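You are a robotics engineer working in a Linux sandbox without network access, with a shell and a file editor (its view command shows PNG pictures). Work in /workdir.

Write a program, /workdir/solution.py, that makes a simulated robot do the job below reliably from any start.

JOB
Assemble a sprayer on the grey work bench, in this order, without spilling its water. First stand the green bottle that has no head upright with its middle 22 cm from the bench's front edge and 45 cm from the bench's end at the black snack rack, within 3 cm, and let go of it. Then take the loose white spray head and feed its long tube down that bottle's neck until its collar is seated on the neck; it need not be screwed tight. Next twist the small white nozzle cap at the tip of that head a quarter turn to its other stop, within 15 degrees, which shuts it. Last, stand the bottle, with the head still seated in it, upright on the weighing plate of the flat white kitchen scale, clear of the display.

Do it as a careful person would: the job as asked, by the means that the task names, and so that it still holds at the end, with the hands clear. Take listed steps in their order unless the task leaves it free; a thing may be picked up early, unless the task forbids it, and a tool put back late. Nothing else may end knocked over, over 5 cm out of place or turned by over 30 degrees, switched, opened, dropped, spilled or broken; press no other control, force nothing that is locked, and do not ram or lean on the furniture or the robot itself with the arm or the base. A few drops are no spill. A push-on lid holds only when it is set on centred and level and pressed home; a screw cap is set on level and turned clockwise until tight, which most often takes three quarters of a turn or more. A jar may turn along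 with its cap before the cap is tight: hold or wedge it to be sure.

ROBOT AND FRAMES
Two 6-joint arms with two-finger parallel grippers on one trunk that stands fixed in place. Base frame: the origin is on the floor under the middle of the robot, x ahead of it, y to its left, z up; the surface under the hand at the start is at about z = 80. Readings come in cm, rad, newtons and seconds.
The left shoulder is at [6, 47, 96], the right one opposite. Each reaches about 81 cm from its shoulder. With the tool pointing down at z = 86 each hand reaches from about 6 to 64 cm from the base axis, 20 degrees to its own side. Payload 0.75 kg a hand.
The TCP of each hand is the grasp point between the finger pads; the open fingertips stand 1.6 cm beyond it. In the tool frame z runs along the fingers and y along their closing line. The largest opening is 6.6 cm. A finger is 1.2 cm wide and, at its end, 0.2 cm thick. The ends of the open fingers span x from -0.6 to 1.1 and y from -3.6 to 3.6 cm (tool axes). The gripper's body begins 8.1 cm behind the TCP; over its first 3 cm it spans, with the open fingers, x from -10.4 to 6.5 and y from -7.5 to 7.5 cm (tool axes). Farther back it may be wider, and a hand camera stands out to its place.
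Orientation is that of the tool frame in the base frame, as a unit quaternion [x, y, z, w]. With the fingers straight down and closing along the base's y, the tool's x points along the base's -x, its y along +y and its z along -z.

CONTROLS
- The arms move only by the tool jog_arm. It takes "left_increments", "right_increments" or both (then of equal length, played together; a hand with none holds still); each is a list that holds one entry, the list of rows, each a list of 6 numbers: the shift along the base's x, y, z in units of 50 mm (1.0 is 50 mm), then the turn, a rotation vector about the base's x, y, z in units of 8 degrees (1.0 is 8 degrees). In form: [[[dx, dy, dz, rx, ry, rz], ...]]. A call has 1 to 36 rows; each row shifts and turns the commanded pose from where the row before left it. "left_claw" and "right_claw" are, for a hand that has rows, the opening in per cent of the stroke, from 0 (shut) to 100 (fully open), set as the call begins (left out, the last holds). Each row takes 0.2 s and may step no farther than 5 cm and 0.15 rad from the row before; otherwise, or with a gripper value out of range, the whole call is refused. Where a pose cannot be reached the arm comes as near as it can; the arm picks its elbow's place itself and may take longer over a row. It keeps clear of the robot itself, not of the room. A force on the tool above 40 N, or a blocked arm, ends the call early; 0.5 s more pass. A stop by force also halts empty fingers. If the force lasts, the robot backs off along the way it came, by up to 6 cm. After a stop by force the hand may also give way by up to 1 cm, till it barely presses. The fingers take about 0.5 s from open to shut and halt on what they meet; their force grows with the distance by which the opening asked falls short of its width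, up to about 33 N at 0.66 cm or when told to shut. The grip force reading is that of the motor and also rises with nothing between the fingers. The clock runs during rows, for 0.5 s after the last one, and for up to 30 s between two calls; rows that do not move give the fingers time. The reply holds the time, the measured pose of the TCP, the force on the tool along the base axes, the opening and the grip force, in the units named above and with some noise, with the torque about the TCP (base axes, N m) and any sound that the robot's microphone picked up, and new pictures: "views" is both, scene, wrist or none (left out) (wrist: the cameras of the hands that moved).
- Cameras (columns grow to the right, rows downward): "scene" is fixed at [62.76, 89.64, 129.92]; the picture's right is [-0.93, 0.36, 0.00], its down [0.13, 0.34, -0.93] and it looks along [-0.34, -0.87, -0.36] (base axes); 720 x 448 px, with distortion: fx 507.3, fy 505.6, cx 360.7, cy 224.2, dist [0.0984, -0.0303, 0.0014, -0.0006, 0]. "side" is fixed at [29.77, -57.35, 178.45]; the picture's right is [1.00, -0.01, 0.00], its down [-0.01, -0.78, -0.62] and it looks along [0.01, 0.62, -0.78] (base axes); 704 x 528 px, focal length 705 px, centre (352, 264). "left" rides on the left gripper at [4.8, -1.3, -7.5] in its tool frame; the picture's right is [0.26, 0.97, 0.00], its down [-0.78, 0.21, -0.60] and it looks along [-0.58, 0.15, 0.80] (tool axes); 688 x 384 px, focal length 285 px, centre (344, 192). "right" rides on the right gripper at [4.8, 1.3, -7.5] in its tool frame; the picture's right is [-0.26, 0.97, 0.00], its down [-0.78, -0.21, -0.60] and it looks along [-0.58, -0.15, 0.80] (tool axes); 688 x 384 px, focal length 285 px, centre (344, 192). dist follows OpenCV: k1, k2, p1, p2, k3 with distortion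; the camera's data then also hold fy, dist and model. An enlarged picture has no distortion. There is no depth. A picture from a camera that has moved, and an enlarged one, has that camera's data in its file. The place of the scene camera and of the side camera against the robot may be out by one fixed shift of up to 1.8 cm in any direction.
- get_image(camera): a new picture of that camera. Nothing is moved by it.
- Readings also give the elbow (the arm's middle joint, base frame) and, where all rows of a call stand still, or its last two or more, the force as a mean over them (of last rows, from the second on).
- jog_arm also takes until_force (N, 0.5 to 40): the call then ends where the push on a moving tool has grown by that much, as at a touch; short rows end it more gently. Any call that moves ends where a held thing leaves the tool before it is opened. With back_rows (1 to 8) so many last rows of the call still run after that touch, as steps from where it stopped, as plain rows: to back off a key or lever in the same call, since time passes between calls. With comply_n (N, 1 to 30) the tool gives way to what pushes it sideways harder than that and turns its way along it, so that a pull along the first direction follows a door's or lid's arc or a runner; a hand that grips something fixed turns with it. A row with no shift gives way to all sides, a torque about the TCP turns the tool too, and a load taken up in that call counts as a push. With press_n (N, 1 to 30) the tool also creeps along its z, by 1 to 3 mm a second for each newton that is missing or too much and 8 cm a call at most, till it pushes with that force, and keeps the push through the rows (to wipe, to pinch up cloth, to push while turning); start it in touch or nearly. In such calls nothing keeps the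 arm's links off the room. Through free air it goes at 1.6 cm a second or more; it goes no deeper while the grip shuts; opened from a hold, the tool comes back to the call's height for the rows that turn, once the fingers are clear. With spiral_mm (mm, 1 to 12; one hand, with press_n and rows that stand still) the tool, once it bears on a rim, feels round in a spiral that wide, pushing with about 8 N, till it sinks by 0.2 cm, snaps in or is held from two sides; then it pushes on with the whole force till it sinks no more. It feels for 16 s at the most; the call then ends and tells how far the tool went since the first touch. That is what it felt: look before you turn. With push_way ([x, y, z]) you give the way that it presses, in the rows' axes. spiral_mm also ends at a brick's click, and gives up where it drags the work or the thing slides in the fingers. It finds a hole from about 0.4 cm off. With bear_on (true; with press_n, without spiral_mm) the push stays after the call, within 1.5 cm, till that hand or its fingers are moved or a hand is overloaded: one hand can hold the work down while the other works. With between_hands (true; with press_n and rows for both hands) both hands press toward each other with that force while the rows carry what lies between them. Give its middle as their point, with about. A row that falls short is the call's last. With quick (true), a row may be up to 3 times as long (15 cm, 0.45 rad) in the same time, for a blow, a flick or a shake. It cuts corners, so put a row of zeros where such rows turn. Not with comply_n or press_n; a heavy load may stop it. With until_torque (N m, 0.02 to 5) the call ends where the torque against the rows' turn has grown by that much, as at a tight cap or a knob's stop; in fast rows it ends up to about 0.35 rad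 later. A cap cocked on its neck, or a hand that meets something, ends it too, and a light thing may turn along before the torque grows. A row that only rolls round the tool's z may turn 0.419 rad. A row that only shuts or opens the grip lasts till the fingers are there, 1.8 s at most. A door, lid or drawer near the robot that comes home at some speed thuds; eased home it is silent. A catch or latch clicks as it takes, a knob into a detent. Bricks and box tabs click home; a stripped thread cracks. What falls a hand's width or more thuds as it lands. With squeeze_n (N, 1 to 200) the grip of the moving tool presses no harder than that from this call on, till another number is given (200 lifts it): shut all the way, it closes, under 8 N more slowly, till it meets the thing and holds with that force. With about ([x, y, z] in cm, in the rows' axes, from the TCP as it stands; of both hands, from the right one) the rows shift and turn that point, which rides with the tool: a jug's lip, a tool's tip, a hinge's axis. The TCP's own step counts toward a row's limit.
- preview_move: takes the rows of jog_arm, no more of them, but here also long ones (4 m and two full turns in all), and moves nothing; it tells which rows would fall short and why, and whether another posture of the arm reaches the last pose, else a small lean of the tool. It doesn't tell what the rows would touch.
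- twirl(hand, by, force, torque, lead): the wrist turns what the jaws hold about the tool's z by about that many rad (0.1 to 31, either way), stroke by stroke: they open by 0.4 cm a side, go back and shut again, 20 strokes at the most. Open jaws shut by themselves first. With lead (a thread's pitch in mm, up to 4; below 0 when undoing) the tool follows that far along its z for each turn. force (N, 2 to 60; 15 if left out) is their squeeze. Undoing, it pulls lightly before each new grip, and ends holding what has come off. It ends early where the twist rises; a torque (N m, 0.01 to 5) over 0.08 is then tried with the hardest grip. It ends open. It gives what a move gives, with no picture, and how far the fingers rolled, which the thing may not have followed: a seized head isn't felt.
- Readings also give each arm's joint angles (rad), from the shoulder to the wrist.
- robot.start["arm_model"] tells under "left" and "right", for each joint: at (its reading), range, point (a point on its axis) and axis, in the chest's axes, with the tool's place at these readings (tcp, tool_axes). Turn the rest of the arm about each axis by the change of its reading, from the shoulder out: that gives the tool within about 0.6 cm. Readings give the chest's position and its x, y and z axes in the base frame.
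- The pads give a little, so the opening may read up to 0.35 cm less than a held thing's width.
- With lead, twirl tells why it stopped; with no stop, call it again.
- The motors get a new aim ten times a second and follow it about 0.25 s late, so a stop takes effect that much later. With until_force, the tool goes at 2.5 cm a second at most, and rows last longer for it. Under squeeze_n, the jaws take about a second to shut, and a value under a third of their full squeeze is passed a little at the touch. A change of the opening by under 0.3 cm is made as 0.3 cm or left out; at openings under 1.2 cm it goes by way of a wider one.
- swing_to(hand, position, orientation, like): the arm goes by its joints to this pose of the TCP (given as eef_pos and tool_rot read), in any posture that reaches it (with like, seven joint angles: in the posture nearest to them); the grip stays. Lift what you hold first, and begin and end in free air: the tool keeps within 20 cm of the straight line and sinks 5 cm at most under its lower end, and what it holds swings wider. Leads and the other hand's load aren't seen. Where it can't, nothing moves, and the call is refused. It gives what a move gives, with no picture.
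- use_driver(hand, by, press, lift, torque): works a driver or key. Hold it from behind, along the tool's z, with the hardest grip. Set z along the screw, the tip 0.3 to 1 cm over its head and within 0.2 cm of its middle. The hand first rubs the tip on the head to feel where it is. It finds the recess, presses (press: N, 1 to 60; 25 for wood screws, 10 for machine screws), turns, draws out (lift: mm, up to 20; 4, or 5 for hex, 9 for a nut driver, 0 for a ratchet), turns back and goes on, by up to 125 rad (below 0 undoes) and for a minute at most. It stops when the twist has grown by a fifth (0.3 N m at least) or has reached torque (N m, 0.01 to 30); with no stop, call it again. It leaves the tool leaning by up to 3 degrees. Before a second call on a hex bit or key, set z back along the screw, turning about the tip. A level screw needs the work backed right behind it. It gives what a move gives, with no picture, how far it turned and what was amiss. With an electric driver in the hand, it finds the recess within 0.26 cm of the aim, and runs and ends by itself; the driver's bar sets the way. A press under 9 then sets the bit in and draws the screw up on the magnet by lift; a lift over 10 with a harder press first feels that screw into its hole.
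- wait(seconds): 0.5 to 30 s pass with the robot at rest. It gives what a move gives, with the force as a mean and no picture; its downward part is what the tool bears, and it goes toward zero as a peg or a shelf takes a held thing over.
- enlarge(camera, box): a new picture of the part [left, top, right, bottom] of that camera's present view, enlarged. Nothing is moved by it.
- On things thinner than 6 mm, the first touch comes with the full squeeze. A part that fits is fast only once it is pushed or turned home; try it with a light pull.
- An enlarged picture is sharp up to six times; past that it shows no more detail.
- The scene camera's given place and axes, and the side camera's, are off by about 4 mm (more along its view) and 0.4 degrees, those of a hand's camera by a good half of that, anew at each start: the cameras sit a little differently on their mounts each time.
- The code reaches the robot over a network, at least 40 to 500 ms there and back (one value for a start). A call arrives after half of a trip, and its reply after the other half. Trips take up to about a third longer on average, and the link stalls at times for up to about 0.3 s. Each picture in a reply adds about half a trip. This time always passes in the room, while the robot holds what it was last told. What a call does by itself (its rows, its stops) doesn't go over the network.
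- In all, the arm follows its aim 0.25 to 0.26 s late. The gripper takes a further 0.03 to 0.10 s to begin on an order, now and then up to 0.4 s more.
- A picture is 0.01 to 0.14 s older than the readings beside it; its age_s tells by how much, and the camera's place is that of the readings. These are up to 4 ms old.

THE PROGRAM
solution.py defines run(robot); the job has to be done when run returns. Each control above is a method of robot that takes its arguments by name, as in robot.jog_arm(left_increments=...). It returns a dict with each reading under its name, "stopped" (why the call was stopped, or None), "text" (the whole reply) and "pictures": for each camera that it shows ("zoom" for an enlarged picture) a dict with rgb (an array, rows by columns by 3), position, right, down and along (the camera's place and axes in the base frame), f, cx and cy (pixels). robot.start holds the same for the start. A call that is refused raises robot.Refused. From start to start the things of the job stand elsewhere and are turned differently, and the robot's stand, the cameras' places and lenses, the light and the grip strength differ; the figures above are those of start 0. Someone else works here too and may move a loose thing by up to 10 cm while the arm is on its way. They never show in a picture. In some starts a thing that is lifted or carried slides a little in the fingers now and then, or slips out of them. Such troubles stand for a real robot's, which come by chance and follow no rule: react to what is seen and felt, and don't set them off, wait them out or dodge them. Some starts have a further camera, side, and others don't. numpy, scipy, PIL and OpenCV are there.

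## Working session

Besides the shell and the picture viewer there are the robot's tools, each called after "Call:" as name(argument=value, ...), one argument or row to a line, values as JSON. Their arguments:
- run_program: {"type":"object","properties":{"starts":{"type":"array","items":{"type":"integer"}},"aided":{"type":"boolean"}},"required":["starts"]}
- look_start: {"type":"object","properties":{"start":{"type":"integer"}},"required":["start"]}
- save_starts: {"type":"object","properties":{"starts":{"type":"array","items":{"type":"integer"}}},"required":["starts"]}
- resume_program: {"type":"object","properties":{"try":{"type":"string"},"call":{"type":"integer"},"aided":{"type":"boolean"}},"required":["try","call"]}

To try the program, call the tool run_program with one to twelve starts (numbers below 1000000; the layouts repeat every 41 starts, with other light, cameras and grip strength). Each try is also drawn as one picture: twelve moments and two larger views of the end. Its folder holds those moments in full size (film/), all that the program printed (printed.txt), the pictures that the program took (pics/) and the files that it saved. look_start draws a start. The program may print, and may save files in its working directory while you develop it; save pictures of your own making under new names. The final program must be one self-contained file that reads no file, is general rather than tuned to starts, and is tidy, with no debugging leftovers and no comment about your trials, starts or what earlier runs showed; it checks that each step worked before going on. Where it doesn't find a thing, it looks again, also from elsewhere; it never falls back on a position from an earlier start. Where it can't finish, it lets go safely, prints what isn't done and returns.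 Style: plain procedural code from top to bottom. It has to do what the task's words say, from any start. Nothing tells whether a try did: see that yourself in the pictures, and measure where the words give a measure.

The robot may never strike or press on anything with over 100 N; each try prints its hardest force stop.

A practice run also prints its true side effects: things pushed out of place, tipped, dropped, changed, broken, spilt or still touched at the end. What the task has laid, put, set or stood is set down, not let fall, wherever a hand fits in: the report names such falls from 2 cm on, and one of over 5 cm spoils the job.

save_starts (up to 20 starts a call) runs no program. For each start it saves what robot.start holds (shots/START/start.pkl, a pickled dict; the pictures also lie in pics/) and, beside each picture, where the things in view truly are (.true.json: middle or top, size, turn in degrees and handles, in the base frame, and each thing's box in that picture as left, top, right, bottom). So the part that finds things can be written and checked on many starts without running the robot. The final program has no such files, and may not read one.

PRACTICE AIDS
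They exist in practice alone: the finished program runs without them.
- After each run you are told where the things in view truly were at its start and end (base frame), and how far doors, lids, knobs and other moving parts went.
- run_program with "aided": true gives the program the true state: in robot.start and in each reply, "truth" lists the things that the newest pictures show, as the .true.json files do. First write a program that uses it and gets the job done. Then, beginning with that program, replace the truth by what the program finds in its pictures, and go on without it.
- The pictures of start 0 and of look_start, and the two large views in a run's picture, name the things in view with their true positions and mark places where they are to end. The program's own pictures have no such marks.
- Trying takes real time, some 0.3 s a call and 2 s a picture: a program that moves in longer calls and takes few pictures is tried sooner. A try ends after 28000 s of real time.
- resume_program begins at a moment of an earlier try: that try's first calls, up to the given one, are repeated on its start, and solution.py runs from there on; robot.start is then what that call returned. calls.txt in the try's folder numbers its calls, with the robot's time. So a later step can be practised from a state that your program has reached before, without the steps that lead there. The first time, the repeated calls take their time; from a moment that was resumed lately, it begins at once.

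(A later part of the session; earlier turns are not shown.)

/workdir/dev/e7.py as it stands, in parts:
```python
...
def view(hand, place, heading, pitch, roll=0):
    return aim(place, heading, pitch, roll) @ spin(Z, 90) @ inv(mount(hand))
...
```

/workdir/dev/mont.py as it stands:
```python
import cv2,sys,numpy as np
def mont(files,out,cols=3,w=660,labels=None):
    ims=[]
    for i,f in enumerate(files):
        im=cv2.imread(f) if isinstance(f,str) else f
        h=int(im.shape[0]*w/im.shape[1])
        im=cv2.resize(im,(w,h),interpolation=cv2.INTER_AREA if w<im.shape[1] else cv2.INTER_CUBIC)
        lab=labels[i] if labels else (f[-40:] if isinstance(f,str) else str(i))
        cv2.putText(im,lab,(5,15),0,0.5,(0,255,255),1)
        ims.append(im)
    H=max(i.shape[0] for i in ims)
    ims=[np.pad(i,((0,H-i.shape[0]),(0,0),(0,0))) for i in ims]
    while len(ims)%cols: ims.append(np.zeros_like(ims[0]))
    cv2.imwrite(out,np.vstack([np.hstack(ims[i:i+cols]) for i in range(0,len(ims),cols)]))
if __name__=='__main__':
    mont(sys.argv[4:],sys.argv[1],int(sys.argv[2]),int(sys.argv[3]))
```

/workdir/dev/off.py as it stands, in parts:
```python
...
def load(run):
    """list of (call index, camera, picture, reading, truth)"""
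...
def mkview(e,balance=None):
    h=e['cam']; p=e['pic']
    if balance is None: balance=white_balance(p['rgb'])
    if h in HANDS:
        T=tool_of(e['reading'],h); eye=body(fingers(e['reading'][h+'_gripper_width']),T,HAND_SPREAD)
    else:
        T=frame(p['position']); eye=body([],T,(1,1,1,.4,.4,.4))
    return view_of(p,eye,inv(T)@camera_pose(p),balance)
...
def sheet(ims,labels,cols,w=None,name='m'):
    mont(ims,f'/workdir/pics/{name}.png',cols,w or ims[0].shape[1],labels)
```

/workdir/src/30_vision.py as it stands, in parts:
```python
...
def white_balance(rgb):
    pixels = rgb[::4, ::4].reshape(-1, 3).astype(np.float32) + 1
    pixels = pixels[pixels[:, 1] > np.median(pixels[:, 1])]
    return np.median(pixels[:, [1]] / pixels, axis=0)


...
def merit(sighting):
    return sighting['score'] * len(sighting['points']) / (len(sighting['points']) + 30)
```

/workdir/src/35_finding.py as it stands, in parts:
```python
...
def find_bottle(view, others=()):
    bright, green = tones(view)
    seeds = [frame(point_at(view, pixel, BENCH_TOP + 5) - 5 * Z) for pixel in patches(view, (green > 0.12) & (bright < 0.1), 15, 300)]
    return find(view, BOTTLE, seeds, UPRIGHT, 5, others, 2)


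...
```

```bash
cd /workdir && cat > dev/t10.py <<'E'
exec(open('/workdir/dev/off.py').read())
def dev2(sg):
    def develop(view, shrink=1.0):
        rgb = cv2.resize(view['rgb'].astype(np.float32), None, fx=shrink, fy=shrink, interpolation=cv2.INTER_AREA)
        red, green, blue = np.moveaxis(np.log(cv2.GaussianBlur(rgb * view['balance'], (0, 0), 1.0) + 20), -1, 0)
        g = green - red - np.maximum(0, blue - green)
        if sg: g = cv2.GaussianBlur(g,(0,0),sg)
        shades = np.dstack([(red + green + blue) / 3, g])
        slopes = np.stack([cv2.Sobel(shades, -1, 1, 0), cv2.Sobel(shades, -1, 0, 1)], -1) / 8
        n=np.median(norm(slopes[::3, ::3], axis=-1), axis=(0, 1)); view['n']=n
        slopes /= 3 * n[:, None] + np.array([[0.004],[FL]])
        return dict(view, shades=shades, slopes=slopes.astype(np.float32), lens=view['lens'] * shrink)
    return develop
for run in ['012_start22','012_start3','011_start8','011_start2']:
    E=[e for e in load(run) if e['cam']=='left']; bal=white_balance(E[0]['pic']['rgb'])
    for sg,FL in ((0,.004),(0,.002),(1.0,.002),(1.6,.002)):
        develop=dev2(sg); out=[]
        for e in E[1:7]:
            v=mkview(e,bal); s=find_bottle(v); out.append(merit(s))
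        print(run,sg,FL,v['n']*1000,np.array(out))
E
python3 dev/t10.py; python3 dev/mont.py pics/m.png 2 688 runs/012_start22/o007_survey_1.jpg runs/012_start22/o010*.jpg runs/012_start22/o030*.jpg runs/012_start3/o039_watch_0.jpg
```

```text
012_start22 0 0.004 [11.3   4.65] [0.33 0.26 0.35 0.32 0.29 0.44]
012_start22 0 0.002 [11.3   4.65] [0.35 0.27 0.37 0.34 0.31 0.46]
012_start22 1.0 0.002 [11.32  3.08] [0.41 0.33 0.42 0.4  0.38 0.53]
012_start22 1.6 0.002 [11.32  2.1 ] [0.45 0.36 0.45 0.46 0.35 0.57]
012_start3 0 0.004 [8.81 3.21] [0.57 0.55 0.54 0.48 0.5  0.52]
012_start3 0 0.002 [8.81 3.21] [0.59 0.58 0.57 0.5  0.52 0.54]
012_start3 1.0 0.002 [8.81 2.18] [0.64 0.62 0.61 0.54 0.56 0.56]
012_start3 1.6 0.002 [8.8  1.51] [0.67 0.63 0.62 0.59 0.59 0.58]
011_start8 0 0.004 [8.66 4.88] [0.5  0.   0.51 0.   0.53 0.  ]
011_start8 0 0.002 [8.66 4.88] [0.52 0.   0.53 0.   0.55 0.  ]
011_start8 1.0 0.002 [8.66 3.18] [0.56 0.   0.55 0.   0.6  0.  ]
011_start8 1.6 0.002 [8.66 2.11] [0.58 0.   0.57 0.   0.6  0.  ]
011_start2 0 0.004 [6.98 3.49] [0.56 0.   0.46 0.18 0.58 0.41]
011_start2 0 0.002 [6.98 3.49] [0.58 0.   0.48 0.19 0.6  0.42]
011_start2 1.0 0.002 [6.98 2.35] [0.62 0.   0.51 0.14 0.62 0.43]
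011_start2 1.6 0.002 [6.98 1.6 ] [0.64 0.   0.53 0.18 0.64 0.43]
```

View /workdir/pics/m.png

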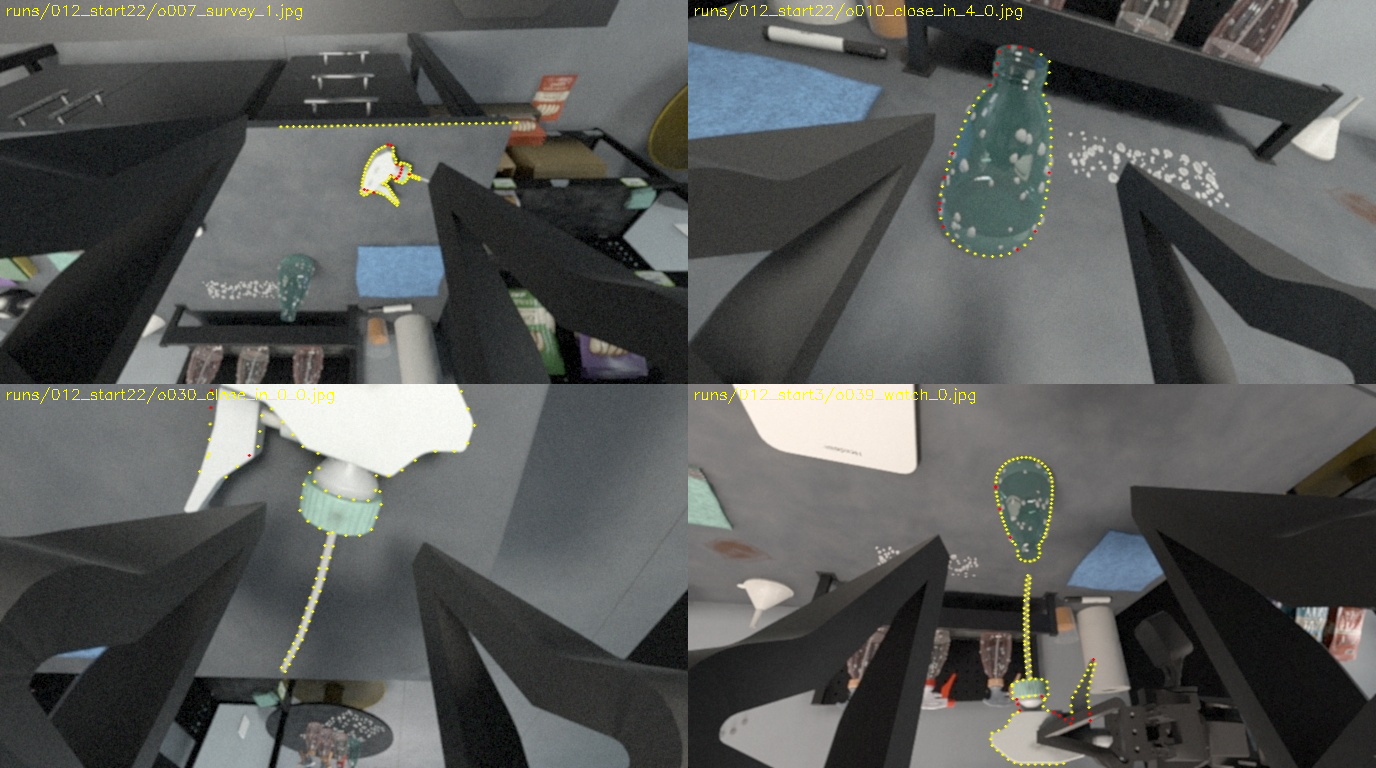

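```bash
cd /workdir && cat > dev/t11.py <<'E'
exec(open('/workdir/dev/off.py').read())
ims=[];lab=[]
for e in load('010_start3'):
    if e['zoom']: ims.append(e['pic']['rgb'][...,::-1].copy()); lab.append(f"{e['i']} {e['cam']} f={e['pic']['f']:.0f} noz={e['truth'].get('nozzle')}")
print(lab); sel=[i for i,l in enumerate(lab) if 'left' in l][-6:]
sheet([ims[i] for i in sel],[lab[i] for i in sel],2,600)
E
python3 dev/t11.py
```

```text
['25 right f=542 noz=90.0', '29 right f=542 noz=90.0', '40 right f=542 noz=-0.0', '44 left f=1034 noz=0.0']
```

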